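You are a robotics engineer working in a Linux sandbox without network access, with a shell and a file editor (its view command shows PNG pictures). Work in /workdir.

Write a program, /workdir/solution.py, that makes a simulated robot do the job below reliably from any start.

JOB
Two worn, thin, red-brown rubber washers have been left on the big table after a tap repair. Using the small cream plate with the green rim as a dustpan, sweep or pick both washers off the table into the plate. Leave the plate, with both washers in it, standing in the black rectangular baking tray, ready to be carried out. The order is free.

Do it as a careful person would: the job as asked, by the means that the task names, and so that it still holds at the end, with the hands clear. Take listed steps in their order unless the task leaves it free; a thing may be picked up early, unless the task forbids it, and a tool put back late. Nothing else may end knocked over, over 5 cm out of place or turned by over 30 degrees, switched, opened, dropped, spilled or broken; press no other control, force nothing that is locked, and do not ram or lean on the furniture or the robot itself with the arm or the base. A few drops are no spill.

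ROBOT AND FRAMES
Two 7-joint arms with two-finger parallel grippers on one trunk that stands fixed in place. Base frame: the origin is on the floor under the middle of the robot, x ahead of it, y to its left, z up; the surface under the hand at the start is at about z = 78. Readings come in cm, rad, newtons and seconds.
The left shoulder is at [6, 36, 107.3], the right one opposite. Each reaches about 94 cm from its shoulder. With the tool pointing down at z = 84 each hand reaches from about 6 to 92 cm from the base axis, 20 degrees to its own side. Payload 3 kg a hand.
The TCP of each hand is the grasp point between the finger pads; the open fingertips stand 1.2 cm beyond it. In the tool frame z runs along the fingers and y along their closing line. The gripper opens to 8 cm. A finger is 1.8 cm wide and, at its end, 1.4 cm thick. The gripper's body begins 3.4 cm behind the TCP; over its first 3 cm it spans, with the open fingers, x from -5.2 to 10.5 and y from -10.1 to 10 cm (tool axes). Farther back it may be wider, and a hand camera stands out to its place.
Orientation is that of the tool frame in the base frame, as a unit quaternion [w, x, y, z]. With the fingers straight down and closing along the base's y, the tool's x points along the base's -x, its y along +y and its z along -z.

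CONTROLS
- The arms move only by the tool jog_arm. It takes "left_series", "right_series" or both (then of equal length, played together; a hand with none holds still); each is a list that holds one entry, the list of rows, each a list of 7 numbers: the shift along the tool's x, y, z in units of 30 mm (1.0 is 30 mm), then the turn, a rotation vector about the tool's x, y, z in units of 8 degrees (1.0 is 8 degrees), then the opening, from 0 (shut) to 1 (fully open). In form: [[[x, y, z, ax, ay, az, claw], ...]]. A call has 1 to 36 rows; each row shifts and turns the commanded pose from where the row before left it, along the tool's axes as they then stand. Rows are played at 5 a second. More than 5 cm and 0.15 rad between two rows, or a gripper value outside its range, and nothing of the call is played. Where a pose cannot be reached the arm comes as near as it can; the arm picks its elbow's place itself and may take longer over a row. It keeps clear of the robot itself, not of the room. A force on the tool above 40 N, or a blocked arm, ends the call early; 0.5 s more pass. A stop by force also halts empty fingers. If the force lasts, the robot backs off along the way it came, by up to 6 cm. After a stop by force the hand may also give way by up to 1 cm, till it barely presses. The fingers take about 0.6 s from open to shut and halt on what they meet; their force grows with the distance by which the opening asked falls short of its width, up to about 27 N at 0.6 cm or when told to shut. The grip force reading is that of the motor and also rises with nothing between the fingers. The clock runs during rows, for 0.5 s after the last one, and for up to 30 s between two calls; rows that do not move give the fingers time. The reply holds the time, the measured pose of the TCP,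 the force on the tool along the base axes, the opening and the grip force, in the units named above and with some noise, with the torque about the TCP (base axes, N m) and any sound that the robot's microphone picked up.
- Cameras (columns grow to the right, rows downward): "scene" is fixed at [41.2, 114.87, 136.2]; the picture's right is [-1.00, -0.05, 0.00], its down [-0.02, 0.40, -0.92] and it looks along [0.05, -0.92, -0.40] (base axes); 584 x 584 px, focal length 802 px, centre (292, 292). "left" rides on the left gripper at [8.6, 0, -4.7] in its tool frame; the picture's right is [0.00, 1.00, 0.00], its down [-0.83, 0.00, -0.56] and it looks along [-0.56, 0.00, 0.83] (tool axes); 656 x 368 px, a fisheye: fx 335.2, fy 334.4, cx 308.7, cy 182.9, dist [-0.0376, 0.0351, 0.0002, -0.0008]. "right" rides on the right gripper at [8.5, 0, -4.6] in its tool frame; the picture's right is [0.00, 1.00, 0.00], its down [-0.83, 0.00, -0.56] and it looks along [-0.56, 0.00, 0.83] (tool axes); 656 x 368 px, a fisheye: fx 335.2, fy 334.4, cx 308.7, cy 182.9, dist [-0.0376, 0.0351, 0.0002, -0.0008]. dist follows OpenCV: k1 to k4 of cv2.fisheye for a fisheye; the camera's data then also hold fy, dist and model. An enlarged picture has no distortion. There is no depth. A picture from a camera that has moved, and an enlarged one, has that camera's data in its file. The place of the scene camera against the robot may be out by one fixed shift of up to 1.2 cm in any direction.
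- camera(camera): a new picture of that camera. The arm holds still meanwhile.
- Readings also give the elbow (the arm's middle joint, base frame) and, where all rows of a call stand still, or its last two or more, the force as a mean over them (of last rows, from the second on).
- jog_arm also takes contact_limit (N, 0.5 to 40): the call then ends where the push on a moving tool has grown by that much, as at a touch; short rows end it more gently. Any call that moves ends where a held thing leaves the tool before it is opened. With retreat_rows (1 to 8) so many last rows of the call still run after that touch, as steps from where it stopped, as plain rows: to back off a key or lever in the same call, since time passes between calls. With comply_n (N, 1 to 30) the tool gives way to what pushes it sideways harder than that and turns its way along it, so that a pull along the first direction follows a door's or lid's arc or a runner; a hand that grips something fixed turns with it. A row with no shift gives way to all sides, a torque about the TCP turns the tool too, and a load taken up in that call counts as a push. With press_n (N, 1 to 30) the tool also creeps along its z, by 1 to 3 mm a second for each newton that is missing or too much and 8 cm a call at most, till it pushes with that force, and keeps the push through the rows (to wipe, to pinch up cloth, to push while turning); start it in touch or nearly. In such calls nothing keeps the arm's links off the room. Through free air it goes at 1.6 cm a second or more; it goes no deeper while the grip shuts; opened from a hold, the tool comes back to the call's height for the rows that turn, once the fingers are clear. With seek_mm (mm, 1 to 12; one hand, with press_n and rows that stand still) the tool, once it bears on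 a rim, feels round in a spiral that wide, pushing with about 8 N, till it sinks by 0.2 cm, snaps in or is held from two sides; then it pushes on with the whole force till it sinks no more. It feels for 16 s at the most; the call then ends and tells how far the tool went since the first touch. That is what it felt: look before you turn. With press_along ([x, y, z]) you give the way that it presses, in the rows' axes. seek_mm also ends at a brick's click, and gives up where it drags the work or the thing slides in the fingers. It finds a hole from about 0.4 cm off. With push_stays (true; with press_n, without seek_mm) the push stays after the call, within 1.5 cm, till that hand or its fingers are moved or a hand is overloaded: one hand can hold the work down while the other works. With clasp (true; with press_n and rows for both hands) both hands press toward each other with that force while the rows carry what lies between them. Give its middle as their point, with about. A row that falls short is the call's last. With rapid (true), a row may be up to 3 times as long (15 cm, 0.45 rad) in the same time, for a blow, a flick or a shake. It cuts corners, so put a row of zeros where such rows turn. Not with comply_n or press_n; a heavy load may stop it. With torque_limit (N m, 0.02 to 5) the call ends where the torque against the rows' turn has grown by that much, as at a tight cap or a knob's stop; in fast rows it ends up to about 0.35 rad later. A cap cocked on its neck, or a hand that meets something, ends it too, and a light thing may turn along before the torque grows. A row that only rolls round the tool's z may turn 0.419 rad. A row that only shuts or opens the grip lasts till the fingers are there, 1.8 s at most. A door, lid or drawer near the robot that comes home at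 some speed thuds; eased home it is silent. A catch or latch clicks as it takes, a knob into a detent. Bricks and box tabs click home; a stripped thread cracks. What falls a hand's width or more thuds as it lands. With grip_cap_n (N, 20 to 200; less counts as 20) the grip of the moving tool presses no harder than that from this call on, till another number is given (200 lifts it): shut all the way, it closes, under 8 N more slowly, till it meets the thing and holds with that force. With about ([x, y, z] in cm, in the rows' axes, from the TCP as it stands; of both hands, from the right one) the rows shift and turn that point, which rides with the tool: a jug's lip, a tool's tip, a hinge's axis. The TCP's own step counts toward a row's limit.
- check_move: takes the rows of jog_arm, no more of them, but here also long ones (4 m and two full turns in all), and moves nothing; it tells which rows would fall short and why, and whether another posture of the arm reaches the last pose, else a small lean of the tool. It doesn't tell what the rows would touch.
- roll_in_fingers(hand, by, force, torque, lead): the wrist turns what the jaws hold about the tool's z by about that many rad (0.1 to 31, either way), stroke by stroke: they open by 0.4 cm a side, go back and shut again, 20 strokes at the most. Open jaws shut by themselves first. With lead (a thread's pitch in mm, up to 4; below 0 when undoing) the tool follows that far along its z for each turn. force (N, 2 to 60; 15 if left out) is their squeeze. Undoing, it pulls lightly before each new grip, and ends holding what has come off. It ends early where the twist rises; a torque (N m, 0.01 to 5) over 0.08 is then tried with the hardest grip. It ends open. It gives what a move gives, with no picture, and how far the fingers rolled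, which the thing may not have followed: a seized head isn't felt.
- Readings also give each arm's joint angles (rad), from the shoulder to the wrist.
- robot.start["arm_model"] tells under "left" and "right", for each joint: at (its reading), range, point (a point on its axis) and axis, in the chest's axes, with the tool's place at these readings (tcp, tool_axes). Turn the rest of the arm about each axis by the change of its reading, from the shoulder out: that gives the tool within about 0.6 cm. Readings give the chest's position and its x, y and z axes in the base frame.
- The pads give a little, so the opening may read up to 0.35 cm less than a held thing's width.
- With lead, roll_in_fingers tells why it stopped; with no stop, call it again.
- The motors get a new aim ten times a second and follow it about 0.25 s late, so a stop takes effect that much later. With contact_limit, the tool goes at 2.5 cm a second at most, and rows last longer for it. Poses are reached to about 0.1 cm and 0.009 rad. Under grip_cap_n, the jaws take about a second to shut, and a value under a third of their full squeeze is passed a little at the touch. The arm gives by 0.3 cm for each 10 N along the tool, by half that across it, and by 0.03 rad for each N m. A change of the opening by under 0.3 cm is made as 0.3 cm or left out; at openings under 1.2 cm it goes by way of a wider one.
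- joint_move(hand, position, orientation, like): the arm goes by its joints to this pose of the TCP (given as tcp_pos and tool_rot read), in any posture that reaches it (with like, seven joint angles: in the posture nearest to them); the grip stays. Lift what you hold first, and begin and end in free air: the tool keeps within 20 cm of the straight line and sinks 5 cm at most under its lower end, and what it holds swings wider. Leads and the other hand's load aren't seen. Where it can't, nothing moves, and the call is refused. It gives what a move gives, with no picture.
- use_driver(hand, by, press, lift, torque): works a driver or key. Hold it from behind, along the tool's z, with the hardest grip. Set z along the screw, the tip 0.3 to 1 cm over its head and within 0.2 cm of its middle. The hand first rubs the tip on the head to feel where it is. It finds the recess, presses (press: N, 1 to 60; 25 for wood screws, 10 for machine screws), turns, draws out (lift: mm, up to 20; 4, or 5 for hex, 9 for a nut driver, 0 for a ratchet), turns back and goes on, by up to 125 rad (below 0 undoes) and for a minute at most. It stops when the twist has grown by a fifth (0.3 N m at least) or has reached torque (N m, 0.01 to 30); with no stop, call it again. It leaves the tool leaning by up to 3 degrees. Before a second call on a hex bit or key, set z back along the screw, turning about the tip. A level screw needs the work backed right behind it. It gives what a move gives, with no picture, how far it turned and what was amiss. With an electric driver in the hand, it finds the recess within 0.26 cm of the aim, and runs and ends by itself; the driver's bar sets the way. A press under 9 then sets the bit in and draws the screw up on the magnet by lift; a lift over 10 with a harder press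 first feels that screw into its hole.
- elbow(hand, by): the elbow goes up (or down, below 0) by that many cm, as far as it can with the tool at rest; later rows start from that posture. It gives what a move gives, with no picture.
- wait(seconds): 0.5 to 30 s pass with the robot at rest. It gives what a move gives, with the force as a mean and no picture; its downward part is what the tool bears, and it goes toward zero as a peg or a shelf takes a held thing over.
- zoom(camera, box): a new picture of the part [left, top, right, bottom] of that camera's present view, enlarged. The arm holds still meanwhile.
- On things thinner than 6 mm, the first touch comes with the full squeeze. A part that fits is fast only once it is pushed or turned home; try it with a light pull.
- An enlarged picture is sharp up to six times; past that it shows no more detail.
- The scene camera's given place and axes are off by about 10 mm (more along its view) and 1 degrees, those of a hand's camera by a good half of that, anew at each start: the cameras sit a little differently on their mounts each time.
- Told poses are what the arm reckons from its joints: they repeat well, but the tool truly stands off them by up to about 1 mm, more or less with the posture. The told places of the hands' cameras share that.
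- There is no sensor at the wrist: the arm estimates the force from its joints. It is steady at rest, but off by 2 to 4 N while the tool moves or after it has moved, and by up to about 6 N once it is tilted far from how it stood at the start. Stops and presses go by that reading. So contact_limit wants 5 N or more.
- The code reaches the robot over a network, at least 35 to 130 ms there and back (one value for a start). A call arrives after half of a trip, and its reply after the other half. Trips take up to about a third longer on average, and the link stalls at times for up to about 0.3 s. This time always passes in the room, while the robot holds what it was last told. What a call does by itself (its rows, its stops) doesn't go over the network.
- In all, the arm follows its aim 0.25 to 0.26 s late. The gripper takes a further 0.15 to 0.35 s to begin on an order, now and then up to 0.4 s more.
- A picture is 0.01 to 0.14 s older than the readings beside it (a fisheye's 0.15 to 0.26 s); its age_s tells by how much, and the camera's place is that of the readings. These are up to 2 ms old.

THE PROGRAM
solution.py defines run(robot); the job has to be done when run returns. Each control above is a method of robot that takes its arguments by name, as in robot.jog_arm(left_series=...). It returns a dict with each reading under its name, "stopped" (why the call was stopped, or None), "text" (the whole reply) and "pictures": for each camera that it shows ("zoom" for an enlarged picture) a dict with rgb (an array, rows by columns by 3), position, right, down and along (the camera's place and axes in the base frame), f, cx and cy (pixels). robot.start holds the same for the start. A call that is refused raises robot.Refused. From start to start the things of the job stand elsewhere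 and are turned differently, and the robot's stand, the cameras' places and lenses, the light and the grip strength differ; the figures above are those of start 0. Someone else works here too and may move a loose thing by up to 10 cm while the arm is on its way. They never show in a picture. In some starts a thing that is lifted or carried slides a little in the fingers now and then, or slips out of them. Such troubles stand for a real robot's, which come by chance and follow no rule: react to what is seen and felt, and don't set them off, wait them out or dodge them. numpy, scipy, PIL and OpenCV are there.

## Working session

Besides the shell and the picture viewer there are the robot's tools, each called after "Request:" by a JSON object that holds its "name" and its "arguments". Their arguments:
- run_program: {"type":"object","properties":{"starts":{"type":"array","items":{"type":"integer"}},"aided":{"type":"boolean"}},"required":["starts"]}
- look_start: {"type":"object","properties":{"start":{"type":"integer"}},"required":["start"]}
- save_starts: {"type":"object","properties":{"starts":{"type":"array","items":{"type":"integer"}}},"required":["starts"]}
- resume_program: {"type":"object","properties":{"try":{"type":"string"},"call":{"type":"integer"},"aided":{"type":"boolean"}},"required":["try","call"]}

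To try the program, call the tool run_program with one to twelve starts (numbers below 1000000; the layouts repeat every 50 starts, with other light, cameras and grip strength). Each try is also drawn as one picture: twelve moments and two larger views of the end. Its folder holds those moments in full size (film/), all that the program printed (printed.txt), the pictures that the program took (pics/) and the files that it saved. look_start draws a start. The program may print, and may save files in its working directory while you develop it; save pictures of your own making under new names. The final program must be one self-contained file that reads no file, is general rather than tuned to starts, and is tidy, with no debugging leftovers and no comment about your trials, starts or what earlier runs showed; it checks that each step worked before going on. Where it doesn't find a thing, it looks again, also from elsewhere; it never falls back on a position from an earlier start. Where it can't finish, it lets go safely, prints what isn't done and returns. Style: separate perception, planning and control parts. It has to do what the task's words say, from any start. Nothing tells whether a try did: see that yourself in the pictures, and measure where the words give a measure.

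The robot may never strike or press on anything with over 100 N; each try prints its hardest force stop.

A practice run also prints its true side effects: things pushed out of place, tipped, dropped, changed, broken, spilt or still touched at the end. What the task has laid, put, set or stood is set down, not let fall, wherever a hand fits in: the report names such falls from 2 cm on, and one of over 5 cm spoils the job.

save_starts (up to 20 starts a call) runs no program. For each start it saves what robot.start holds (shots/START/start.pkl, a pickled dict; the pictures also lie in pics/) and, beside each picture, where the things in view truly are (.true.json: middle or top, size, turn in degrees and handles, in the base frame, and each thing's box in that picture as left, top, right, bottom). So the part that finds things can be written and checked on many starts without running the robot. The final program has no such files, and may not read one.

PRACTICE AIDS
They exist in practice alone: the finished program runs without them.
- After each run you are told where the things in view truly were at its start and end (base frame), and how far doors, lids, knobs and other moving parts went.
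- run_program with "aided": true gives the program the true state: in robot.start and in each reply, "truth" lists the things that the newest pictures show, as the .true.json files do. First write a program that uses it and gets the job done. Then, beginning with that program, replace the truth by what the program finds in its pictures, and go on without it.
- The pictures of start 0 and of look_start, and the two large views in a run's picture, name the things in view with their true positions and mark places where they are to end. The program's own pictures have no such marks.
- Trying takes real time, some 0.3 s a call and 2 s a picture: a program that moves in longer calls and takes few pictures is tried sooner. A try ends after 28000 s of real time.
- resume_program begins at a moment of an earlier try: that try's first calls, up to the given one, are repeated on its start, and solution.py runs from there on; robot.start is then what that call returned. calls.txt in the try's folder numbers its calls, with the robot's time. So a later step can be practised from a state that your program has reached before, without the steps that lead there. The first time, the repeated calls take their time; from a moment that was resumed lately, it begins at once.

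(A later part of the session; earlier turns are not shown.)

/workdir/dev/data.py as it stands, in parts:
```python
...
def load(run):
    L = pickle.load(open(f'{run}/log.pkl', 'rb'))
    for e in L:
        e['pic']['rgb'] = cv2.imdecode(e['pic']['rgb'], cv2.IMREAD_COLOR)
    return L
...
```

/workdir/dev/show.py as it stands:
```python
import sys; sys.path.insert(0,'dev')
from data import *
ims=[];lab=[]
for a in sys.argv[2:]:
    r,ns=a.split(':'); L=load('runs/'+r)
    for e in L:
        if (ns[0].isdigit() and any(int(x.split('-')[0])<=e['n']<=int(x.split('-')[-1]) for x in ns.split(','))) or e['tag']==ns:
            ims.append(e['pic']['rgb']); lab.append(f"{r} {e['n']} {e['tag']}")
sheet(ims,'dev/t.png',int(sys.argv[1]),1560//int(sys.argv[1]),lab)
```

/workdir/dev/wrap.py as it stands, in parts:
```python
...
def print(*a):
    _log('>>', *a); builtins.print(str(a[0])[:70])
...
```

```bash
cd /workdir && sed -n '/reach_for_plate/,$p' runs/015_start8/log.txt | cut -c1-260 | head -40; echo; sed -n '/reach_for_plate/,$p' runs/015_start21/log.txt | cut -c1-260 | head -60; cat dev/pl.py dev/data.py | head -60
```

```text
97 reach_for_plate/<genexpr>/can_follow t149 p[65.6, 14.4, 114.0] w7.99 F[-3, 0, 0] q[1.6, -0.0, 1.3, 0.0]  !!  | every row is in reach
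98 reach_for_plate/travel/set_opening t151 p[65.6, 14.4, 114.0] w6.51 F[-3, 1, 0] q[1.6, -0.0, 1.3, 0.0]  
100 reach_for_plate/travel/move t158 p[38.5, -32.1, 93.0] w6.51 F[0, 5, 1] q[1.2, -0.4, 1.1, -0.1]  
101 reach_for_plate/travel/move t160 p[38.5, -32.1, 82.8] w6.51 F[-2, 2, 2] q[1.2, -0.4, 1.0, -0.1]  
103 look/keep/picture t161 p[38.5, -32.1, 82.9] w6.51 F[-2, 2, 2] q[1.2, -0.4, 1.0, -0.1]  
104 move_plate/take_plate/move t162 p[38.5, -32.2, 82.8] w6.51 F[-3, 2, 1] q[1.2, -0.4, 1.0, -0.1]  
106 move_plate/take_plate/feel_down t165 p[38.4, -32.2, 80.3] w6.51 F[-1, 2, -1] q[1.2, -0.4, 0.9, -0.0]  
108 move_plate/take_plate/feel_down t169 p[38.4, -32.2, 79.6] w6.47 F[-1, 3, 0] q[1.2, -0.4, 0.9, -0.0]  !! stopped in row 12 (left hand): the force on the tool changed by as much as was asked; the 
109 move_plate/take_plate/move t171 p[39.7, -32.0, 79.6] w6.59 F[-9, 2, 4] q[1.2, -0.4, 0.9, -0.1] washer(45.2,-28.4,78.7)/0 washer(46.7,-32.0,78.7)/0 
110 move_plate/take_plate/move_while_opening t175 p[38.6, -32.2, 80.1] w3.18 F[2, 3, 5] q[1.2, -0.4, 0.9, -0.0] plate(45.0,-30.9,79.5)/3 washer(44.9,-28.4,78.9)/3 washer(46.5,-32.0,78.9)/3 
111 move_plate/take_plate/set_opening t180 p[38.4, -32.4, 80.5] w2.29 F[-3, 3, 10] q[1.2, -0.4, 0.9, -0.0] plate(45.1,-31.0,79.6)/5 washer(45.0,-28.4,79.1)/5 washer(46.6,-32.0,79.0)/5 
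113 move_plate/take_plate/move t188 p[40.0, -31.9, 83.2] w0.48 F[-3, 4, -3] q[1.3, -0.7, 0.9, 0.3] plate(46.0,-30.5,80.9)/20 washer(45.8,-28.0,80.2)/20 washer(47.4,-31.6,79.9)/20 
114 keep/picture/settle t188 p[40.0, -31.9, 83.2] w0.48 F[-2, 4, -3] q[1.3, -0.7, 0.9, 0.3] washer(45.8,-28.0,80.2)/20 washer(47.4,-31.5,79.9)/20 
115 look/keep/picture t188 p[40.0, -31.9, 83.2] w0.48 F[-2, 4, -3] q[1.3, -0.7, 0.9, 0.3]  
116 move_plate/carry_plate/move t190 p[40.0, -31.9, 86.8] w0.55 F[-1, 3, -1] q[1.3, -0.7, 1.0, 0.3] plate(46.1,-30.5,82.2)/32 washer(48.9,-28.0,79.6)/32 washer(49.8,-31.0,79.4)/32 
118 look/keep/picture t191 p[40.0, -31.9, 86.8] w0.55 F[-1, 2, 0] q[1.3, -0.7, 1.0, 0.3]  
119 move_plate/carry_plate/move t193 p[42.8, -25.7, 86.8] w0.55 F[-2, 2, 4] q[1.6, -0.8, 0.8, 0.3] plate(48.8,-24.4,82.2)/32 washer(51.7,-22.0,79.5)/32 washer(52.5,-24.8,79.4)/32 
120 keep/picture/settle t194 p[42.8, -25.7, 86.8] w0.55 F[-2, 3, 3] q[1.6, -0.8, 0.8, 0.3] washer(51.8,-22.0,79.5)/32 washer(52.5,-24.8,79.4)/32 
121 look/keep/picture t194 p[42.8, -25.7, 86.8] w0.55 F[-2, 3, 3] q[1.6, -0.8, 0.8, 0.3]  
122 move_plate/carry_plate/move t196 p[45.9, -19.7, 86.8] w0.55 F[-1, 0, 4] q[1.8, -0.9, 0.7, 0.3] plate(52.0,-18.4,82.2)/32 washer(54.9,-16.0,79.5)/32 washer(55.7,-18.8,79.4)/32 
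123 keep/picture/settle t197 p[45.9, -19.7, 86.8] w0.55 F[0, 1, 4] q[1.8, -0.9, 0.7, 0.3] washer(54.9,-16.1,79.5)/32 washer(55.7,-18.8,79.3)/32 
124 look/keep/picture t197 p[45.9, -19.7, 86.8] w0.55 F[0, 1, 4] q[1.8, -0.9, 0.7, 0.3]  
125 move_plate/carry_plate/move t199 p[49.4, -14.2, 86.8] w0.55 F[-1, 1, 2] q[1.9, -0.9, 0.6, 0.3] plate(55.5,-12.9,82.2)/32 washer(58.5,-10.7,79.5)/32 washer(59.2,-13.3,79.3)/32 cork(66.0,-16.1,79.2)/90 
126 keep/picture/settle t200 p[49.4, -14.2, 86.8] w0.55 F[-1, 1, 1] q[1.9, -0.9, 0.6, 0.3] plate(55.5,-13.0,82.2)/32 
127 look/keep/picture t200 p[49.4, -14.2, 86.8] w0.55 F[-1, 1, 1] q[1.9, -0.9, 0.6, 0.3]  
128 move_plate/carry_plate/move t202 p[53.5, -9.4, 86.8] w0.55 F[-2, 3, 4] q[2.0, -1.0, 0.5, 0.2] plate(59.5,-8.2,82.3)/32 washer(62.6,-6.0,79.5)/32 washer(63.3,-8.5,79.4)/32 cork(67.7,-15.6,79.2)/90 
129 keep/picture/settle t203 p[53.5, -9.4, 86.8] w0.55 F[-2, 3, 4] q[2.0, -1.0, 0.5, 0.2] plate(59.5,-8.2,82.2)/32 
130 look/keep/picture t203 p[53.5, -9.4, 86.8] w0.55 F[-2, 3, 4] q[2.0, -1.0, 0.5, 0.2]  
131 move_plate/carry_plate/move t206 p[58.2, -5.2, 86.9] w0.55 F[-5, 2, 7] q[2.0, -1.0, 0.4, 0.2] plate(64.3,-4.3,82.3)/32 tray(80.6,10.3,79.2)/0 washer(67.5,-2.5,79.5)/32 washer(68.0,-4.8,79.4)/32 cork(67.8,-15.6,79.2)/90 
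132 keep/picture/settle t206 p[58.2, -5.1, 86.9] w0.52 F[-4, 2, 6] q[2.0, -1.0, 0.4, 0.2] tray(80.7,10.4,79.2)/0 
133 look/keep/picture t206 p[58.2, -5.1, 86.9] w0.52 F[-4, 2, 6] q[2.0, -1.0, 0.4, 0.2]  
134 move_plate/carry_plate/move t209 p[63.4, -1.6, 86.8] w0.55 F[-7, -6, 4] q[1.9, -0.9, 0.4, 0.0] plate(69.5,-3.3,82.8)/35 tray(86.6,11.1,79.2)/0 washer(73.0,-2.9,79.8)/35 washer(73.1,-5.2,80.4)/35 
135 keep/picture/settle t210 p[63.4, -1.6, 86.8] w0.55 F[-7, -5, 3] q[1.9, -0.9, 0.4, 0.0] tray(86.7,11.1,79.2)/0 washer(73.0,-2.9,79.8)/35 washer(73.1,-5.1,80.4)/35 
136 look/keep/picture t210 p[63.4, -1.6, 86.8] w0.55 F[-7, -5, 3] q[1.9, -0.9, 0.4, 0.0]  
137 move_plate/move t213 p[75.2, 3.5, 88.1] w0.41 F[-11, -13, 18] q[1.6, -0.8, 0.3, -0.3] plate(79.3,-5.0,86.2)/52 tray(93.3,12.8,79.2)/0 washer(81.7,-4.2,82.2)/52 washer(82.2,-6.4,82.8)/52 
138 move_plate/put_plate_down/move t214 p[75.3, 3.2, 87.7] w0.41 F[0, 1, 3] q[1.6, -0.8, 0.2, -0.3] plate(79.5,-5.3,85.9)/50 washer(82.0,-4.4,82.0)/50 washer(82.5,-6.6,82.6)/50 !! stopped in row 6 (left hand): the force on the tool passed its limit at 42 N (th
139 move_plate/put_plate_down/move t216 p[75.1, 3.2, 87.6] w0.41 F[1, 1, 2] q[1.7, -0.8, 0.2, -0.2] plate(79.4,-5.3,85.8)/50 washer(81.8,-4.3,82.0)/50 washer(82.4,-6.5,82.5)/50 !! stopped in row 6 (left hand): the force on the tool changed by as much as was as
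140 move_plate/put_plate_down/move t218 p[75.3, 3.2, 87.8] w0.41 F[1, -2, 0] q[1.6, -0.8, 0.3, -0.3] plate(79.5,-5.3,85.9)/51 washer(81.7,-4.2,82.0)/51 washer(82.4,-6.4,82.4)/51 !! stopped in row 6 (left hand): the force on the tool changed by as much as was a
142 move_plate/put_plate_down/move t223 p[75.3, 3.3, 91.7] w0.41 F[-1, 4, -5] q[1.7, -0.8, 0.3, -0.4] plate(79.7,-5.1,89.7)/51 washer(81.8,-3.9,85.8)/51 washer(82.6,-6.1,86.1)/51 
>> The plate slid in the fingers and was set down.

97 reach_for_plate/<genexpr>/can_follow t156 p[31.6, 51.6, 113.8] w7.99 F[2, 1, 1] q[2.6, 0.5, 1.5, -0.5]  !!  | every row is in reach
98 reach_for_plate/travel/set_opening t158 p[31.6, 51.6, 113.8] w6.47 F[2, 1, 1] q[2.6, 0.5, 1.5, -0.5]  
100 reach_for_plate/travel/move t164 p[42.4, 5.4, 93.0] w6.47 F[2, 2, 2] q[2.4, 1.0, 0.9, -1.4]  
101 reach_for_plate/travel/move t167 p[42.4, 5.3, 82.9] w6.47 F[2, 1, 2] q[2.4, 1.2, 0.8, -1.5]  
103 look/keep/picture t168 p[42.4, 5.3, 82.9] w6.47 F[2, 1, 2] q[2.4, 1.2, 0.8, -1.5]  
104 move_plate/take_plate/move t169 p[42.5, 5.4, 82.8] w6.47 F[2, 0, 1] q[2.4, 1.2, 0.8, -1.6]  
106 move_plate/take_plate/feel_down t172 p[42.4, 5.4, 80.3] w6.47 F[2, 2, 2] q[2.4, 1.3, 0.7, -1.6]  
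108 move_plate/take_plate/feel_down t176 p[42.5, 5.5, 79.6] w6.47 F[1, 1, 3] q[2.4, 1.3, 0.7, -1.6]  !! stopped in row 11 (left hand): the force on the tool changed by as much as was asked; the 
109 move_plate/take_plate/move t178 p[43.9, 5.6, 79.6] w6.57 F[-3, 1, 7] q[2.3, 1.3, 0.7, -1.6] plate(49.6,5.9,79.2)/0 washer(50.4,8.2,78.6)/0 washer(51.2,4.8,78.6)/0 
110 move_plate/take_plate/move_while_opening t182 p[42.3, 5.4, 79.9] w3.2 F[4, 1, 3] q[2.4, 1.3, 0.7, -1.6] plate(49.1,5.9,79.4)/2 washer(50.0,8.1,78.8)/2 washer(50.7,4.8,78.8)/2 
111 move_plate/take_plate/set_opening t187 p[42.3, 5.4, 80.1] w2.64 F[0, 1, 6] q[2.4, 1.3, 0.7, -1.6] plate(49.3,5.9,79.5)/3 washer(50.2,8.1,78.9)/3 washer(50.9,4.8,78.8)/3 
113 move_plate/take_plate/move t194 p[44.0, 5.6, 83.1] w0.49 F[1, 3, 0] q[2.4, 1.6, 0.3, -1.6] plate(50.2,5.8,80.9)/19 washer(51.0,8.1,79.9)/19 washer(51.6,4.8,79.8)/19 
115 look/keep/picture t195 p[44.0, 5.6, 83.1] w0.49 F[1, 3, 0] q[2.4, 1.6, 0.3, -1.6]  
116 move_plate/carry_plate/move t197 p[44.0, 5.7, 86.6] w0.56 F[3, 2, -5] q[2.5, 1.4, 0.3, -1.6] plate(50.1,5.9,82.9)/29 washer(53.3,8.0,80.4)/29 washer(53.9,5.5,80.2)/29 
117 keep/picture/settle t198 p[44.0, 5.6, 86.6] w0.56 F[3, 2, -3] q[2.5, 1.4, 0.3, -1.5] plate(50.1,5.8,82.9)/29 washer(53.4,8.0,80.5)/29 washer(53.9,5.5,80.3)/29 
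118 look/keep/picture t198 p[44.0, 5.6, 86.6] w0.56 F[3, 2, -3] q[2.5, 1.4, 0.3, -1.5]  
119 move_plate/carry_plate/move t200 p[41.2, 10.4, 86.6] w0.56 F[4, 1, -2] q[2.6, 1.3, 0.4, -1.1] plate(47.1,12.2,82.9)/28 washer(49.7,15.1,80.4)/28 washer(50.9,12.8,80.3)/28 
120 keep/picture/settle t201 p[41.2, 10.5, 86.7] w0.56 F[3, 2, -1] q[2.6, 1.3, 0.4, -1.1] plate(47.1,12.3,83.0)/28 washer(49.7,15.1,80.5)/28 washer(50.9,12.9,80.3)/28 
121 look/keep/picture t201 p[41.2, 10.5, 86.7] w0.56 F[3, 2, -1] q[2.6, 1.3, 0.4, -1.1]  
122 move_plate/carry_plate/move t203 p[39.2, 15.5, 86.7] w0.56 F[5, 0, -2] q[2.7, 1.2, 0.6, -0.8] plate(44.4,18.9,82.9)/29 washer(46.2,22.3,80.4)/29 washer(47.9,20.5,80.3)/29 
123 keep/picture/settle t204 p[39.2, 15.5, 86.7] w0.56 F[5, 0, -2] q[2.7, 1.2, 0.6, -0.8] washer(46.2,22.3,80.4)/29 washer(47.9,20.5,80.2)/29 
124 look/keep/picture t204 p[39.2, 15.5, 86.7] w0.56 F[5, 0, -2] q[2.7, 1.2, 0.6, -0.8]  
125 move_plate/move t205 p[39.3, 15.5, 86.7] w0.56 F[5, 0, -2] q[2.7, 1.2, 0.6, -0.8]  
126 move_plate/put_plate_down/move t208 p[38.9, 15.2, 82.4] w0.92 F[5, 2, 4] q[2.7, 1.3, 0.5, -0.9] plate(44.6,19.0,80.4)/14 washer(46.9,22.7,78.8)/14 washer(48.6,20.9,78.8)/14 
127 move_plate/put_plate_down/move_while_opening t213 p[38.1, 14.6, 79.9] w6.53 F[1, 1, 2] q[2.6, 1.4, 0.7, -1.2] plate(43.9,18.5,79.2)/0 washer(46.5,22.4,78.6)/0 washer(48.1,20.7,78.6)/0 
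129 move_plate/put_plate_down/move t218 p[38.0, 14.6, 83.9] w6.53 F[1, 1, -2] q[2.7, 1.3, 0.8, -1.1]  
>> The plate slid in the fingers and was set down.
130 look_from/travel/move t220 p[38.0, 14.6, 92.9] w6.53 F[2, 1, 1] q[2.7, 1.0, 1.0, -1.0]  
131 look_from/travel/set_opening t221 p[38.0, 14.6, 92.9] w7.99 F[2, 1, 1] q[2.7, 1.0, 1.0, -1.0]  
133 look_from/travel/move t224 p[36.9, 21.7, 102.0] w7.99 F[1, -2, 1] q[2.7, 0.8, 1.3, -0.7]  
135 look/keep/picture t225 p[36.9, 21.7, 101.9] w7.99 F[1, -2, 1] q[2.7, 0.8, 1.3, -0.7]  
136 look_from/travel/move t229 p[31.3, 51.5, 113.8] w7.99 F[2, -1, 0] q[2.6, 0.4, 1.5, -0.5]  
138 look/keep/picture t230 p[31.3, 51.5, 113.8] w7.99 F[3, -1, 0] q[2.6, 0.4, 1.5, -0.5]  
139 reach_for_plate/<genexpr>/can_follow t230 p[31.3, 51.5, 113.8] w7.99 F[3, -1, 0] q[2.6, 0.4, 1.5, -0.5]  !!  | every row is in reach
140 reach_for_plate/travel/set_opening t232 p[31.3, 51.5, 113.8] w6.5 F[3, -1, 0] q[2.6, 0.4, 1.5, -0.5]  
142 reach_for_plate/travel/move t238 p[39.7, 12.9, 93.0] w6.5 F[1, 2, 1] q[2.6, 1.0, 1.0, -0.7]  
143 reach_for_plate/travel/move t240 p[39.8, 12.9, 82.8] w6.5 F[1, 1, 2] q[2.6, 1.3, 0.8, -0.8]  
145 look/keep/picture t241 p[39.8, 12.9, 82.8] w6.5 F[1, 1, 2] q[2.6, 1.3, 0.8, -0.8]  
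146 move_plate/take_plate/move t242 p[39.7, 12.9, 82.8] w6.5 F[2, 1, 2] q[2.6, 1.3, 0.8, -0.8]  
148 move_plate/take_plate/feel_down t245 p[39.7, 12.9, 80.2] w6.5 F[2, 1, 3] q[2.6, 1.3, 0.8, -0.8]  
150 move_plate/take_plate/feel_down t248 p[39.6, 12.8, 79.6] w6.5 F[1, 0, 3] q[2.6, 1.4, 0.8, -0.8]  !! stopped in row 8 (left hand): the force on the tool changed by as much as was asked; the c
151 move_plate/take_plate/move t250 p[40.6, 14.1, 79.6] w6.6 F[-4, -4, 5] q[2.5, 1.4, 0.8, -0.9] plate(44.1,18.7,79.2)/0 washer(46.6,22.6,78.6)/0 washer(48.2,20.8,78.6)/0 
152 move_plate/take_plate/move_while_opening t254 p[39.8, 12.9, 79.9] w3.27 F[4, 5, 3] q[2.6, 1.3, 0.8, -0.8] plate(43.8,18.4,79.4)/2 washer(46.4,22.2,78.7)/2 washer(48.0,20.5,78.7)/2 
153 move_plate/take_plate/set_opening t260 p[39.7, 12.7, 80.0] w2.71 F[1, 3, 7] q[2.6, 1.3, 0.8, -0.8] plate(43.9,18.4,79.4)/3 washer(46.4,22.2,78.7)/3 washer(48.0,20.5,78.7)/3 
155 move_plate/take_plate/move t267 p[40.7, 14.2, 83.1] w0.49 F[2, 1, 0] q[2.6, 1.0, 0.8, -0.4] plate(44.5,19.1,80.9)/20 washer(47.0,22.4,78.8)/20 washer(48.6,20.6,79.0)/20 
157 look/keep/picture t268 p[40.7, 14.2, 83.1] w0.49 F[2, 1, 0] q[2.6, 1.0, 0.8, -0.4]  
158 move_plate/carry_plate/move t270 p[40.8, 14.2, 86.7] w0.49 F[2, 1, -4] q[2.6, 1.0, 0.8, -0.4] plate(44.6,19.0,84.4)/20 washer(47.1,22.3,82.3)/20 washer(48.6,20.5,82.5)/20 
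160 look/keep/picture t271 p[40.8, 14.2, 86.6] w0.49 F[2, 1, -4] q[2.6, 1.0, 0.8, -0.4]  
161 move_plate/carry_plate/move t273 p[39.6, 20.3, 86.7] w0.49 F[5, -1, -2] q[2.7, 1.0, 0.9, -0.3] plate(42.3,25.8,84.4)/20 washer(44.0,29.6,82.3)/20 washer(45.9,28.2,82.5)/20 
162 keep/picture/settle t274 p[39.6, 20.2, 86.7] w0.49 F[5, -1, -2] q[2.7, 1.0, 0.9, -0.3] washer(44.1,29.6,82.3)/20 washer(45.9,28.2,82.5)/20 
163 look/keep/picture t274 p[39.6, 20.2, 86.7] w0.49 F[5, -1, -2] q[2.7, 1.0, 0.9, -0.3]  
164 move_plate/carry_plate/move t276 p[39.2, 26.5, 86.7] w0.49 F[4, -2, -2] q[2.7, 1.0, 0.9, -0.3] plate(40.6,32.6,84.4)/20 washer(41.5,36.6,82.3)/20 washer(43.6,35.7,82.5)/20 
165 keep/picture/settle t277 p[39.2, 26.5, 86.7] w0.49 F[4, -2, -2] q[2.7, 1.0, 0.9, -0.3] plate(40.6,32.5,84.4)/20 washer(41.5,36.6,82.3)/20 washer(43.6,35.6,82.5)/20 
166 look/keep/picture t277 p[39.2, 26.5, 86.7] w0.49 F[4, -2, -2] q[2.7, 1.0, 0.9, -0.3]  
167 move_plate/carry_plate/move t279 p[39.8, 33.1, 86.7] w0.49 F[3, 0, -2] q[2.7, 1.0, 1.0, -0.3] plate(39.9,39.3,84.4)/20 washer(39.8,43.4,82.3)/20 washer(42.2,42.9,82.5)/20 
169 look/keep/picture t280 p[39.8, 33.1, 86.7] w0.49 F[3, 0, -2] q[2.7, 1.0, 1.0, -0.3]  
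170 move_plate/carry_plate/move t282 p[41.4, 40.0, 86.6] w0.49 F[3, -2, -2] q[2.7, 1.0, 1.0, -0.2] plate(40.1,46.0,84.4)/20 washer(39.1,50.0,82.3)/20 washer(41.5,50.1,82.5)/20 
172 look/keep/picture t283 p[41.4, 40.0, 86.6] w0.49 F[3, -2, -2] q[2.7, 1.0, 1.0, -0.2]  
173 move_plate/carry_plate/move t285 p[43.8, 47.1, 86.7] w0.49 F[2, -1, -2] q[2.5, 0.9, 1.0, -0.2] plate(41.3,52.7,84.4)/20 washer(39.4,56.4,82.3)/20 washer(41.7,57.0,82.5)/20 
174 keep/picture/settle t286 p[43.9, 47.2, 86.6] w0.49 F[1, 0, -2] q[2.5, 0.9, 1.0, -0.2] plate(41.3,52.8,84.3)/20 washer(39.5,56.5,82.2)/20 washer(41.8,57.1,82.4)/20 
import sys, time; sys.path.insert(0,'dev')
from data import *
exec(open('src/a_head.py').read()+open('src/b_perception.py').read())
def view(L, e, mount=np.zeros(6)):
    return View(e['pic'], Pose(*e['pose']), e['opening'], mount, cloth_shade(L[0]['pic']))
def tr(e, name, i=0): return np.array(e['truth'][name][i]['centre'])
def calib(L):
    es=[e for e in L if e['tag']=='plate'][:3]
    vs=[view(L,e) for e in es]; ps=[find_plate(v) for v in vs]
    return fit_mount(vs,ps), es, ps
np.set_printoptions(precision=2, suppress=True, linewidth=200)
import pickle, glob, cv2, numpy as np
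def load(run):
    L = pickle.load(open(f'{run}/log.pkl', 'rb'))
    for e in L:
        e['pic']['rgb'] = cv2.imdecode(e['pic']['rgb'], cv2.IMREAD_COLOR)
    return L
def sheet(imgs, out, cols=3, w=520, labels=None):
    ims = []
    for i, im in enumerate(imgs):
        if im.ndim == 2: im = np.dstack([im] * 3)
        im = cv2.resize(np.clip(im, 0, 255).astype(np.uint8), (w, int(round(w * imgs[0].shape[0] / imgs[0].shape[1]))), interpolation=cv2.INTER_AREA)
        if labels: cv2.putText(im, str(labels[i]), (4, 14), 0, 0.45, (255, 255, 0), 1)
        ims.append(im)
    while len(ims) % cols: ims.append(np.zeros_like(ims[0]))
    cv2.imwrite(out, np.vstack([np.hstack(ims[i:i + cols]) for i in range(0, len(ims), cols)])[:, :, ::-1])
OLD = sorted(r for r in glob.glob('runs/00[89]_*'))
```

```bash
cd /workdir && python dev/show.py 3 015_start8:110-137 && echo ok
```

```text
ok
```

View /workdir/dev/t.png

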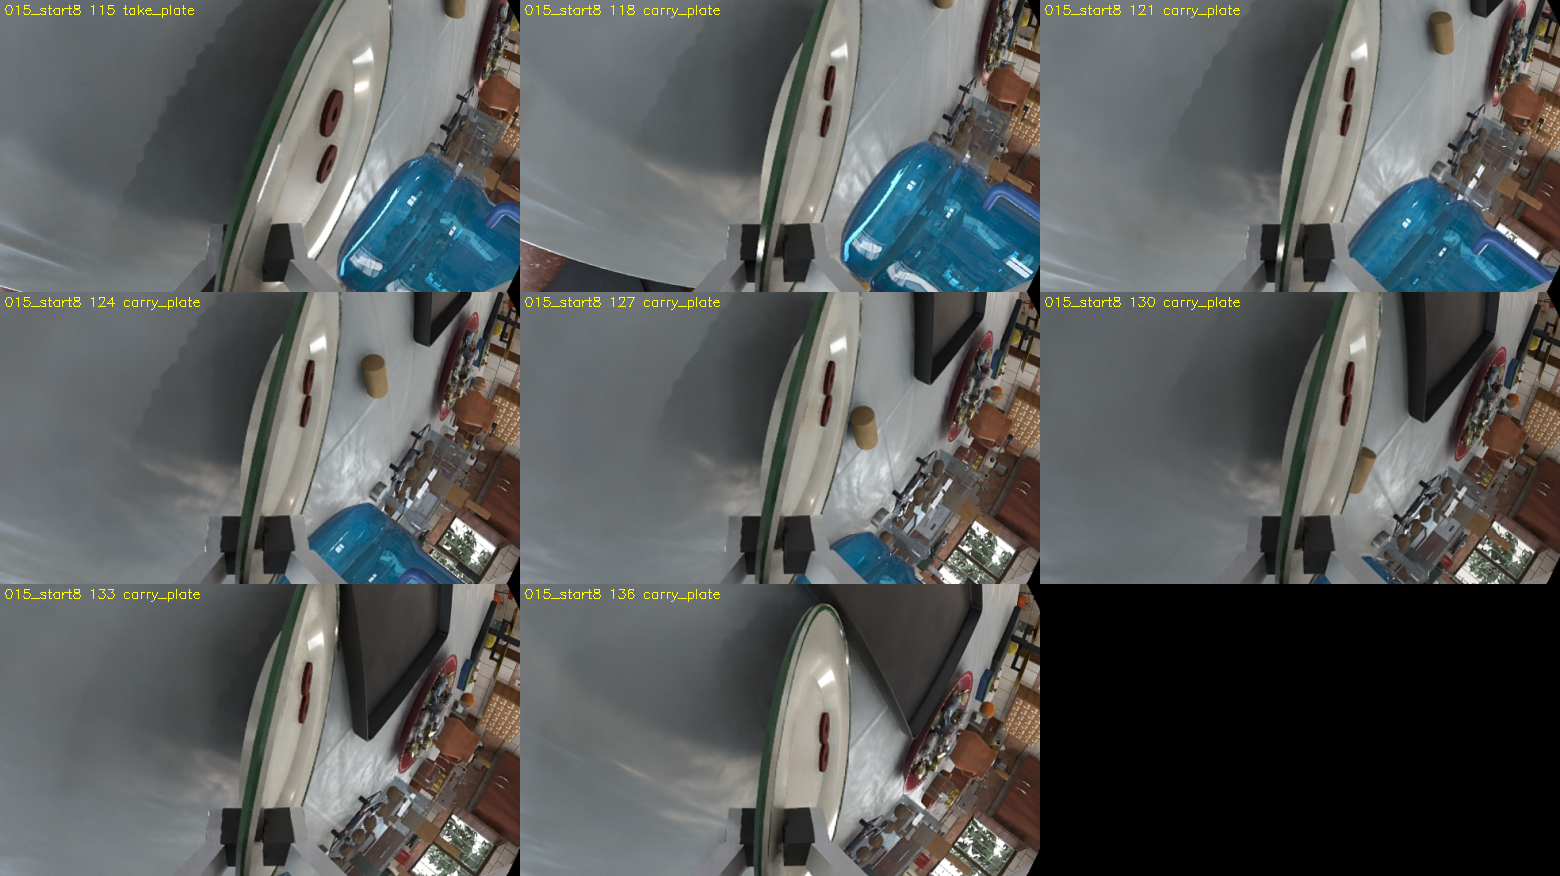

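```bash
cd /workdir && sed -n '/^4[0-9] /,$p' runs/015_start24/log.txt | cut -c1-230 | head -64; cat dev/x1.py | head -60; cat runs/016_start24/printed.txt | cut -c1-200 | head -70
```

```text
40 fetch_washer/set_opening t66 p[47.1, 33.5, 79.2] w2.24 F[1, -1, 0] q[2.7, -0.1, 0.2, -0.1] washer(36.9,42.4,78.1)/0 washer(47.0,33.5,78.2)/1 
42 fetch_washer/move t68 p[47.1, 33.5, 82.7] w2.24 F[-1, -1, 0] q[2.7, -0.1, 0.3, -0.1] washer(36.9,42.4,78.1)/0 washer(47.0,33.6,81.7)/1 
43 fetch_washer/move t73 p[32.8, 19.0, 82.7] w2.24 F[0, -1, -1] q[3.0, 0.1, 0.2, -0.5] washer(36.9,42.4,78.1)/0 washer(32.7,19.1,81.7)/0 
45 look/keep/picture t74 p[32.8, 19.0, 82.7] w2.24 F[0, -1, -1] q[3.0, 0.1, 0.2, -0.5]  
47 fetch_washer/lay_washer_down/feel_down t76 p[32.8, 19.0, 80.4] w2.24 F[1, -2, -2] q[3.0, -0.2, 0.1, -0.3] washer(36.9,42.4,78.1)/0 washer(32.8,19.1,79.4)/0 
49 fetch_washer/lay_washer_down/feel_down t80 p[32.8, 19.0, 79.7] w2.24 F[-2, -1, 2] q[2.9, -0.3, 0.1, -0.2] washer(36.9,42.4,78.1)/0 washer(32.7,19.1,78.7)/0 !! stopped in row 10 (left hand): the force on the tool changed by as m
50 fetch_washer/lay_washer_down/move t81 p[32.8, 19.1, 79.9] w2.24 F[0, -1, -1] q[3.0, -0.3, 0.1, -0.3] washer(36.9,42.4,78.1)/0 washer(32.7,19.2,78.9)/0 
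51 fetch_washer/lay_washer_down/set_opening t82 p[32.9, 19.0, 79.9] w2.84 F[0, -1, 0] q[2.9, -0.3, 0.1, -0.3] washer(36.9,42.4,78.1)/0 washer(32.8,19.1,78.6)/0 
53 look_from/travel/move t86 p[32.7, 19.0, 93.0] w2.84 F[0, 0, -1] q[3.0, 0.3, 0.7, -0.7]  
54 look_from/travel/set_opening t88 p[32.7, 19.0, 93.0] w8.0 F[0, 0, -1] q[3.0, 0.3, 0.7, -0.7]  
56 look_from/travel/move t91 p[26.6, 24.4, 102.0] w8.0 F[1, 0, 0] q[3.0, 0.3, 1.2, -0.3]  
58 look/keep/picture t92 p[26.6, 24.5, 102.0] w8.0 F[1, 0, 0] q[3.0, 0.3, 1.2, -0.3]  
59 reach_for_washer/travel/set_opening t94 p[26.6, 24.5, 102.0] w4.2 F[1, 0, 0] q[3.0, 0.3, 1.2, -0.3]  
61 reach_for_washer/travel/move t97 p[37.0, 42.6, 93.0] w4.2 F[0, 0, -1] q[2.9, 0.6, 0.8, -0.6]  
62 reach_for_washer/travel/move t98 p[37.0, 42.6, 91.3] w4.2 F[0, -1, 0] q[2.9, 0.6, 0.7, -0.6]  
64 look/keep/picture t99 p[37.0, 42.6, 91.3] w4.2 F[0, -1, 0] q[2.9, 0.6, 0.7, -0.6]  
65 reach_for_washer/travel/move t102 p[37.0, 42.4, 82.6] w4.2 F[0, 0, -1] q[3.0, 0.3, 0.2, -0.4]  
67 look/keep/picture t102 p[37.0, 42.4, 82.6] w4.2 F[0, 0, 0] q[3.0, 0.3, 0.2, -0.4]  
68 fetch_washer/move t103 p[37.0, 42.4, 82.6] w4.2 F[0, 0, -1] q[3.0, 0.3, 0.2, -0.4]  
70 fetch_washer/feel_down t106 p[37.0, 42.4, 80.0] w4.2 F[0, -1, 0] q[2.9, -0.7, 0.2, 0.3]  
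72 fetch_washer/feel_down t110 p[37.0, 42.5, 79.2] w4.2 F[1, -2, 0] q[2.9, -0.8, 0.1, 0.4]  !! stopped in row 10 (left hand): the force on the tool passed its limit at 40 N (the reading
73 fetch_washer/set_opening t111 p[37.0, 42.5, 79.2] w2.24 F[1, -2, -1] q[2.9, -0.8, 0.1, 0.4] washer(36.9,42.5,78.2)/0 washer(32.8,19.1,78.6)/0 
75 fetch_washer/move t114 p[37.0, 42.5, 82.8] w2.24 F[0, 0, 0] q[3.0, 0.2, 0.2, -0.3] washer(36.9,42.5,81.8)/0 washer(32.8,19.1,78.6)/0 
76 fetch_washer/move t119 p[30.6, 21.8, 82.7] w2.24 F[1, 0, 0] q[3.0, 0.9, 0.3, -0.8] washer(30.5,21.9,81.7)/0 washer(32.8,19.1,78.6)/0 
78 look/keep/picture t120 p[30.6, 21.8, 82.7] w2.24 F[1, 0, 0] q[3.0, 0.9, 0.3, -0.8]  
80 fetch_washer/lay_washer_down/feel_down t122 p[30.6, 21.8, 80.5] w2.24 F[1, -1, 0] q[3.0, 0.6, 0.1, -0.6] washer(30.5,21.9,79.5)/0 washer(32.8,19.1,78.6)/0 
82 fetch_washer/lay_washer_down/feel_down t126 p[30.6, 21.8, 79.7] w2.24 F[0, -2, 0] q[3.0, 0.9, 0.1, -0.8] washer(30.5,21.9,78.7)/0 washer(32.8,19.1,78.7)/0 !! stopped in row 11 (left hand): the force on the tool changed by as mu
83 fetch_washer/lay_washer_down/move t127 p[30.6, 21.9, 79.9] w2.24 F[0, -1, -1] q[3.0, 0.8, 0.1, -0.7] washer(30.5,22.0,78.9)/0 washer(32.8,19.1,78.6)/0 
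84 fetch_washer/lay_washer_down/set_opening t128 p[30.6, 21.9, 79.9] w2.84 F[0, -1, 0] q[3.0, 0.8, 0.1, -0.7] washer(30.5,22.0,78.6)/0 washer(32.8,19.1,78.6)/0 
86 look_from/travel/move t132 p[30.6, 21.8, 92.9] w2.84 F[1, -2, 0] q[3.0, 0.8, 0.9, -0.7]  
87 look_from/travel/set_opening t134 p[30.6, 21.8, 92.9] w8.0 F[1, -2, 0] q[3.0, 0.8, 0.9, -0.7]  
89 look_from/travel/move t137 p[26.6, 24.6, 101.9] w8.0 F[0, -1, -1] q[3.0, 0.6, 1.4, -0.5]  
91 look/keep/picture t138 p[26.6, 24.6, 101.9] w8.0 F[0, -1, 0] q[3.0, 0.6, 1.4, -0.5]  
92 look_from/travel/move t142 p[41.2, 55.6, 113.9] w8.0 F[0, -1, 0] q[2.4, 0.2, 1.3, -0.2]  
94 look/keep/picture t143 p[41.2, 55.6, 113.9] w8.0 F[0, -2, 0] q[2.4, 0.2, 1.3, -0.2]  
95 reach_for_plate/<genexpr>/can_follow t143 p[41.2, 55.6, 113.9] w8.0 F[0, -2, 0] q[2.4, 0.2, 1.3, -0.2]  !!  | every row is in reach
96 reach_for_plate/travel/set_opening t144 p[41.2, 55.6, 113.9] w6.48 F[-1, -1, 1] q[2.4, 0.2, 1.3, -0.2]  
98 reach_for_plate/travel/move t149 p[37.2, 26.4, 92.9] w6.48 F[0, -1, 0] q[2.9, 0.6, 0.8, -0.8]  
99 reach_for_plate/travel/move t152 p[37.2, 26.4, 82.8] w6.48 F[0, -1, 1] q[2.9, 0.4, 0.3, -0.7]  
101 look/keep/picture t153 p[37.2, 26.4, 82.8] w6.48 F[0, -1, 1] q[2.9, 0.4, 0.3, -0.7]  
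102 move_plate/take_plate/move t154 p[37.2, 26.4, 82.8] w6.48 F[0, -1, 1] q[2.9, 0.4, 0.3, -0.7]  
104 move_plate/take_plate/feel_down t157 p[37.3, 26.5, 80.2] w6.48 F[0, 0, -1] q[2.9, -0.0, 0.2, -0.4]  
106 move_plate/take_plate/feel_down t160 p[37.3, 26.5, 79.6] w6.48 F[0, 0, 0] q[2.9, -0.1, 0.2, -0.4]  !! stopped in row 9 (left hand): the force on the tool changed by as much as was asked; the c
107 move_plate/take_plate/move t162 p[36.3, 25.2, 79.6] w6.52 F[0, 1, 2] q[2.9, -0.1, 0.1, -0.3] plate(32.6,20.7,79.2)/0 washer(30.3,21.8,78.7)/0 washer(32.6,18.9,78.7)/0 
108 move_plate/take_plate/move_while_opening t164 p[36.5, 25.2, 79.7] w5.52 F[1, -2, -2] q[2.9, -0.1, 0.2, -0.4] plate(32.5,20.5,79.2)/1 washer(30.2,21.6,78.7)/1 washer(32.5,18.7,78.7)/1 !! stopped in row 7 (left hand): the force 
>> Setback: stopped in row 7 (left hand): the force on the tool passed its limit at 47 N (the readings are from after the stop); the commanded pose is now the measured one.
109 recover/move t167 p[36.6, 25.3, 92.9] w2.92 F[0, 0, -1] q[2.9, 0.7, 0.8, -0.9] plate(31.9,19.7,79.2)/0 washer(29.5,20.7,78.6)/0 washer(31.6,17.7,78.6)/0 
110 look_from/travel/set_opening t169 p[36.6, 25.3, 92.9] w7.96 F[0, 0, -1] q[2.9, 0.7, 0.8, -0.9]  
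112 look_from/travel/move t171 p[26.6, 24.5, 101.8] w7.96 F[0, 0, -1] q[3.0, 0.6, 1.4, -0.5]  
114 look/keep/picture t172 p[26.6, 24.6, 101.8] w7.96 F[0, -2, -2] q[3.0, 0.6, 1.4, -0.5]  
115 look_from/travel/move t176 p[41.3, 55.5, 114.0] w7.96 F[0, -1, 0] q[2.4, 0.2, 1.3, -0.2]  
117 look/keep/picture t177 p[41.2, 55.5, 114.0] w7.96 F[0, -1, 0] q[2.4, 0.2, 1.3, -0.2]  
118 reach_for_plate/<genexpr>/can_follow t177 p[41.2, 55.5, 114.0] w7.96 F[0, -1, 0] q[2.4, 0.2, 1.3, -0.2]  !!  | every row is in reach
119 reach_for_plate/travel/set_opening t179 p[41.2, 55.5, 114.0] w6.48 F[0, -1, 0] q[2.4, 0.2, 1.3, -0.2]  
121 reach_for_plate/travel/move t184 p[36.7, 24.9, 92.9] w6.48 F[0, -1, -1] q[2.9, 0.6, 0.8, -0.8]  
122 reach_for_plate/travel/move t186 p[36.6, 25.0, 82.7] w6.48 F[0, -1, 0] q[2.9, 0.3, 0.3, -0.7]  
124 look/keep/picture t188 p[36.6, 25.0, 82.7] w6.48 F[0, -1, 0] q[2.9, 0.3, 0.3, -0.7]  
125 move_plate/take_plate/move t188 p[36.6, 25.0, 82.7] w6.48 F[0, -1, 0] q[2.9, 0.3, 0.3, -0.7]  
127 move_plate/take_plate/feel_down t191 p[36.7, 24.9, 80.1] w6.48 F[0, -2, 0] q[2.9, -0.1, 0.2, -0.4]  
129 move_plate/take_plate/feel_down t195 p[36.7, 25.0, 79.6] w6.48 F[0, -1, 0] q[2.9, -0.2, 0.1, -0.3]  !! stopped in row 8 (left hand): the force on the tool changed by as much as was asked; the c
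130 move_plate/take_plate/move t197 p[35.7, 23.8, 79.6] w6.56 F[3, 3, 4] q[2.9, -0.1, 0.1, -0.3] plate(31.8,19.6,79.2)/0 washer(29.4,20.6,78.7)/0 washer(31.6,17.6,78.7)/0 
131 move_plate/take_plate/move_while_opening t198 p[35.8, 23.9, 79.5] w5.36 F[-1, 1, 9] q[2.9, -0.1, 0.1, -0.3] plate(31.5,19.3,79.2)/0 washer(29.1,20.3,78.7)/0 washer(31.3,17.3,78.7)/0 !! stopped in row 7 (left hand): the force o
>> Setback: stopped in row 7 (left hand): the force on the tool passed its limit at 40 N (the readings are from after the stop); the commanded pose is now the measured one.
132 recover/move t199 p[36.0, 23.5, 79.7] w4.8 F[0, -2, 0] q[2.9, -0.0, 0.2, -0.4] plate(31.5,19.0,79.3)/1 washer(29.2,20.1,78.7)/1 washer(31.2,17.0,78.7)/1 !! stopped in row 3 (left hand): the force on the tool passed its limit a

import builtins
_f = open('log.txt', 'w')
def log(*a): builtins.print(*a, file=_f, flush=True)
class Spy:
    def __init__(s, r): s.r, s.start = r, r.start
    def __getattr__(s, n):
        def call(**k):
            s.last = r = getattr(s.r, n)(**k)
            if r.get('stopped') and 'passed' in r['stopped']: s.spikes.append(r['stopped'].split('limit at ')[1].split(' N')[0])
            return r
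        return call
def run(robot):
    R = Spy(robot); R.spikes = []
    hand, other = Hand(R, 'left'), Hand(R, 'right')
    other.move(other.aim.shifted([-8, 0, 3]), PARKED)
    def q(): return f"q{np.round(R.last['left_joint angles'], 1).tolist()} el{np.round(R.last['left_elbow']).tolist()}"
    def F(): return R.last['left_contact_force'][2]
    first = True
    for xy, el in (((35.0, 36.0), 0), ((35.0, 36.0), -8), ((55.0, 15.0), 0)):
        for tilt in (0.0, 4.5):
            z = 78 + 1.25 * cos(tilt) + 4.65 * sin(tilt)
            g = Pose(np.array([*xy, z]), bearing(xy) - 30, tilt)
            hand.set_opening(6.5)
            hand.move(g.shifted(10 * UP), g.shifted(3 * UP))
            if el and tilt == 0:
                hand._read(R.elbow(hand='left', by=el)); log('elbow', R.last['text'][:200].replace('\n', ' | '))
            out = []
            for i in range(4):
                R.spikes.clear(); rise = hand.feel_down(g)
                if first: log(R.last['text']); first = False
                out.append(f"{rise:.2f}/{F()}{R.spikes or ''}")
                hand.move(g.shifted(1.0 * UP), pace=hand.SLOW)
            log(xy, el, tilt, q(), 'touch', *out)
            out = []
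            for rows in (2, 4, 12):
                for i in range(2):
                    R.spikes.clear(); rise = hand.feel_down(g)
                    hand._play([g.shifted((rise - 0.15) * UP)] * 2); hand.settle(); f = F()
                    hand._play([hand.aim] * rows, np.linspace(6.5, 4.0, rows + 1)[1:]); hand.settle()
                    out.append(f"r{rows}:{f}/{F()}{R.spikes or ''}")
                    hand._play([g.shifted(1.0 * UP)] * 3, [hand.opening] * 3); hand._play([hand.aim] * 3, [6.5] * 3)
            log('   close', *out)
```

```bash
cd /workdir && ls shots | tr '\n' ' '; cat > dev/lay.py <<'E'
import json,glob,numpy as np
S=np.array([6,36]);R=np.array([6,-36])
for d in sorted(glob.glob('shots/*'),key=lambda s:int(s.split('/')[1])):
    T={}
    for f in glob.glob(d+'/**/*.true.json',recursive=True):
        j=json.load(open(f)); L=j if isinstance(j,list) else j.get('things',j)
        seen={}
        for t in L:
            if isinstance(t,dict) and 'size' in t: seen.setdefault(t['name'],[]).append(t)
        for k,v in seen.items():
            if len(v)>=len(T.get(k,[])): T[k]=v
    o=[]
    for k in ('small plate','tap washer','baking tray','cork','empty carboy'):
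        for t in T.get(k,[]):
            c=np.array(t['centre'][:2]); o.append(f"{k.split()[-1][:2]}({c[0]:.0f},{c[1]:.0f})"+(f"d{np.linalg.norm(c-S):.0f}" if k not in('cork',) else ''))
    print(d[6:],*o,[k for k in T if k not in('small plate','tap washer','baking tray','cork','empty carboy')] or '')
E
python dev/lay.py
```

```text
0 1 10 11 12 13 14 15 16 17 18 19 2 20 21 22 23 24 25 26 27 28 29 3 4 5 6 7 8 9 0 pl(37,-22)d65 wa(58,5)d60 wa(64,-14)d77 tr(73,16)d70 co(66,-9) ca(72,-40)d101 ['carboy cap']
1 pl(49,-22)d72 wa(68,4)d70 wa(54,-3)d62 tr(81,14)d78 co(73,-9) ca(80,-40)d106 ['disc player plug']
2 pl(52,-20)d72 wa(62,9)d63 wa(47,3)d53 tr(82,16)d79 co(69,-13) ca(76,-44)d106 ['disc player plug', 'glass stopper']
3 pl(38,-19)d63 wa(59,4)d62 wa(47,13)d47 tr(81,13)d79 co(66,-9) ca(72,-40)d101 ['glass stopper', 'disc player plug', 'toy drone']
4 pl(35,-13)d57 wa(59,8)d60 wa(57,3)d61 tr(80,18)d76 co(66,-9) ca(72,-40)d101 ['disc player plug', 'glass stopper']
5 pl(40,-15)d61 wa(60,3)d64 wa(46,2)d52 tr(84,9)d83 co(66,-9) ca(72,-40)d101 ['glass stopper']
6 pl(44,-10)d60 wa(66,-4)d72 wa(59,2)d63 tr(84,14)d81 co(66,-9) ca(72,-40)d101 
7 pl(39,-22)d66 wa(61,4)d63 wa(58,-8)d68 tr(78,18)d74 co(66,-9) ca(72,-40)d101 ['disc player plug']
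8 pl(45,-31)d78 wa(62,-1)d67 wa(53,-20)d73 tr(79,9)d77 co(66,-16) ca(72,-47)d106 
9 pl(41,-11)d59 wa(63,1)d67 wa(58,2)d62 tr(72,21)d67 co(66,-9) ca(72,-40)d101 ['glass stopper']
10 pl(57,-26)d80 wa(56,12)d55 wa(45,-1)d54 tr(64,28)d58 co(68,5) ca(94,-12)d101 ['wrapped sweet', 'disc player plug']
11 pl(39,-10)d57 wa(57,8)d58 wa(46,9)d48 tr(81,16)d77 co(66,-9) ca(72,-40)d101 ['glass stopper', 'disc player plug']
12 pl(38,-11)d57 wa(57,8)d59 wa(58,-2)d65 tr(79,16)d75 co(66,-9) ca(72,-40)d101 ['disc player plug', 'glass stopper', 'toy drone']
13 pl(36,-16)d60 wa(69,-4)d75 wa(55,1)d61 tr(78,14)d75 co(69,-13) ca(76,-44)d106 ['glass stopper']
14 pl(36,-19)d62 wa(55,8)d57 wa(46,11)d47 tr(82,12)d80 co(66,-9) ca(72,-40)d101 ['carboy cap', 'glass stopper', 'disc player plug']
15 pl(38,-23)d67 wa(58,6)d60 wa(48,5)d52 tr(77,15)d74 co(66,-9) ca(72,-40)d101 ['glass stopper']
16 pl(37,-26)d69 wa(58,8)d59 wa(45,2)d52 tr(71,19)d68 co(66,-9) ca(72,-40)d101 ['glass stopper', 'disc player plug', 'toy drone']
17 pl(40,-24)d69 wa(63,-7)d71 wa(46,-1)d55 tr(81,6)d81 co(66,-16) ca(72,-47)d106 ['glass stopper', 'disc player plug', 'toy drone']
18 pl(46,-20)d69 wa(73,5)d74 wa(62,5)d65 tr(80,28)d74 co(69,-6) ca(76,-36)d101 ['glass stopper']
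19 pl(41,-24)d70 wa(58,9)d59 wa(59,-2)d66 tr(74,23)d69 co(66,-9) ca(72,-40)d101 ['disc player plug']
20 pl(44,-10)d60 wa(64,2)d67 wa(57,-2)d64 tr(75,21)d70 co(66,-9) ca(72,-40)d101 ['disc player plug', 'glass stopper', 'carboy cap']
21 pl(50,6)d53 wa(34,40)d29 wa(31,24)d28 tr(44,58)d44 co(53,35) ca(80,18)d76 
22 pl(45,-17)d66 wa(61,14)d59 wa(60,-7)d69 tr(82,9)d81 co(66,-9) ca(72,-40)d101 ['glass stopper', 'disc player plug', 'toy drone']
23 pl(45,5)d50 wa(38,40)d32 wa(37,32)d31 tr(38,60)d40 co(53,35) ca(80,18)d76 ['disc player plug']
24 pl(33,21)d31 wa(37,42)d32 wa(47,34)d41 tr(54,62)d54 co(53,35) ca(80,18)d76 ['wrapped sweet', 'disc player plug']
25 pl(40,-5)d53 wa(61,12)d60 wa(64,-2)d69 tr(77,20)d72 co(69,-6) ca(76,-36)d101 
26 pl(40,-24)d68 wa(59,4)d62 wa(43,9)d46 tr(85,15)d82 co(66,-9) ca(72,-40)d101 ['glass stopper', 'disc player plug', 'toy drone']
27 pl(47,-23)d72 wa(57,0)d63 wa(44,2)d50 tr(71,16)d68 co(66,-16) ca(72,-47)d106 ['disc player plug', 'glass stopper']
28 pl(46,-5)d57 wa(65,6)d66 wa(65,-2)d70 tr(75,28)d69 co(69,-6) ca(76,-36)d101 ['glass stopper', 'toy drone']
29 pl(41,-4)d53 wa(68,-3)d73 wa(56,-10)d68 tr(78,21)d73 co(66,-9) ca(72,-40)d101 ['disc player plug']
```

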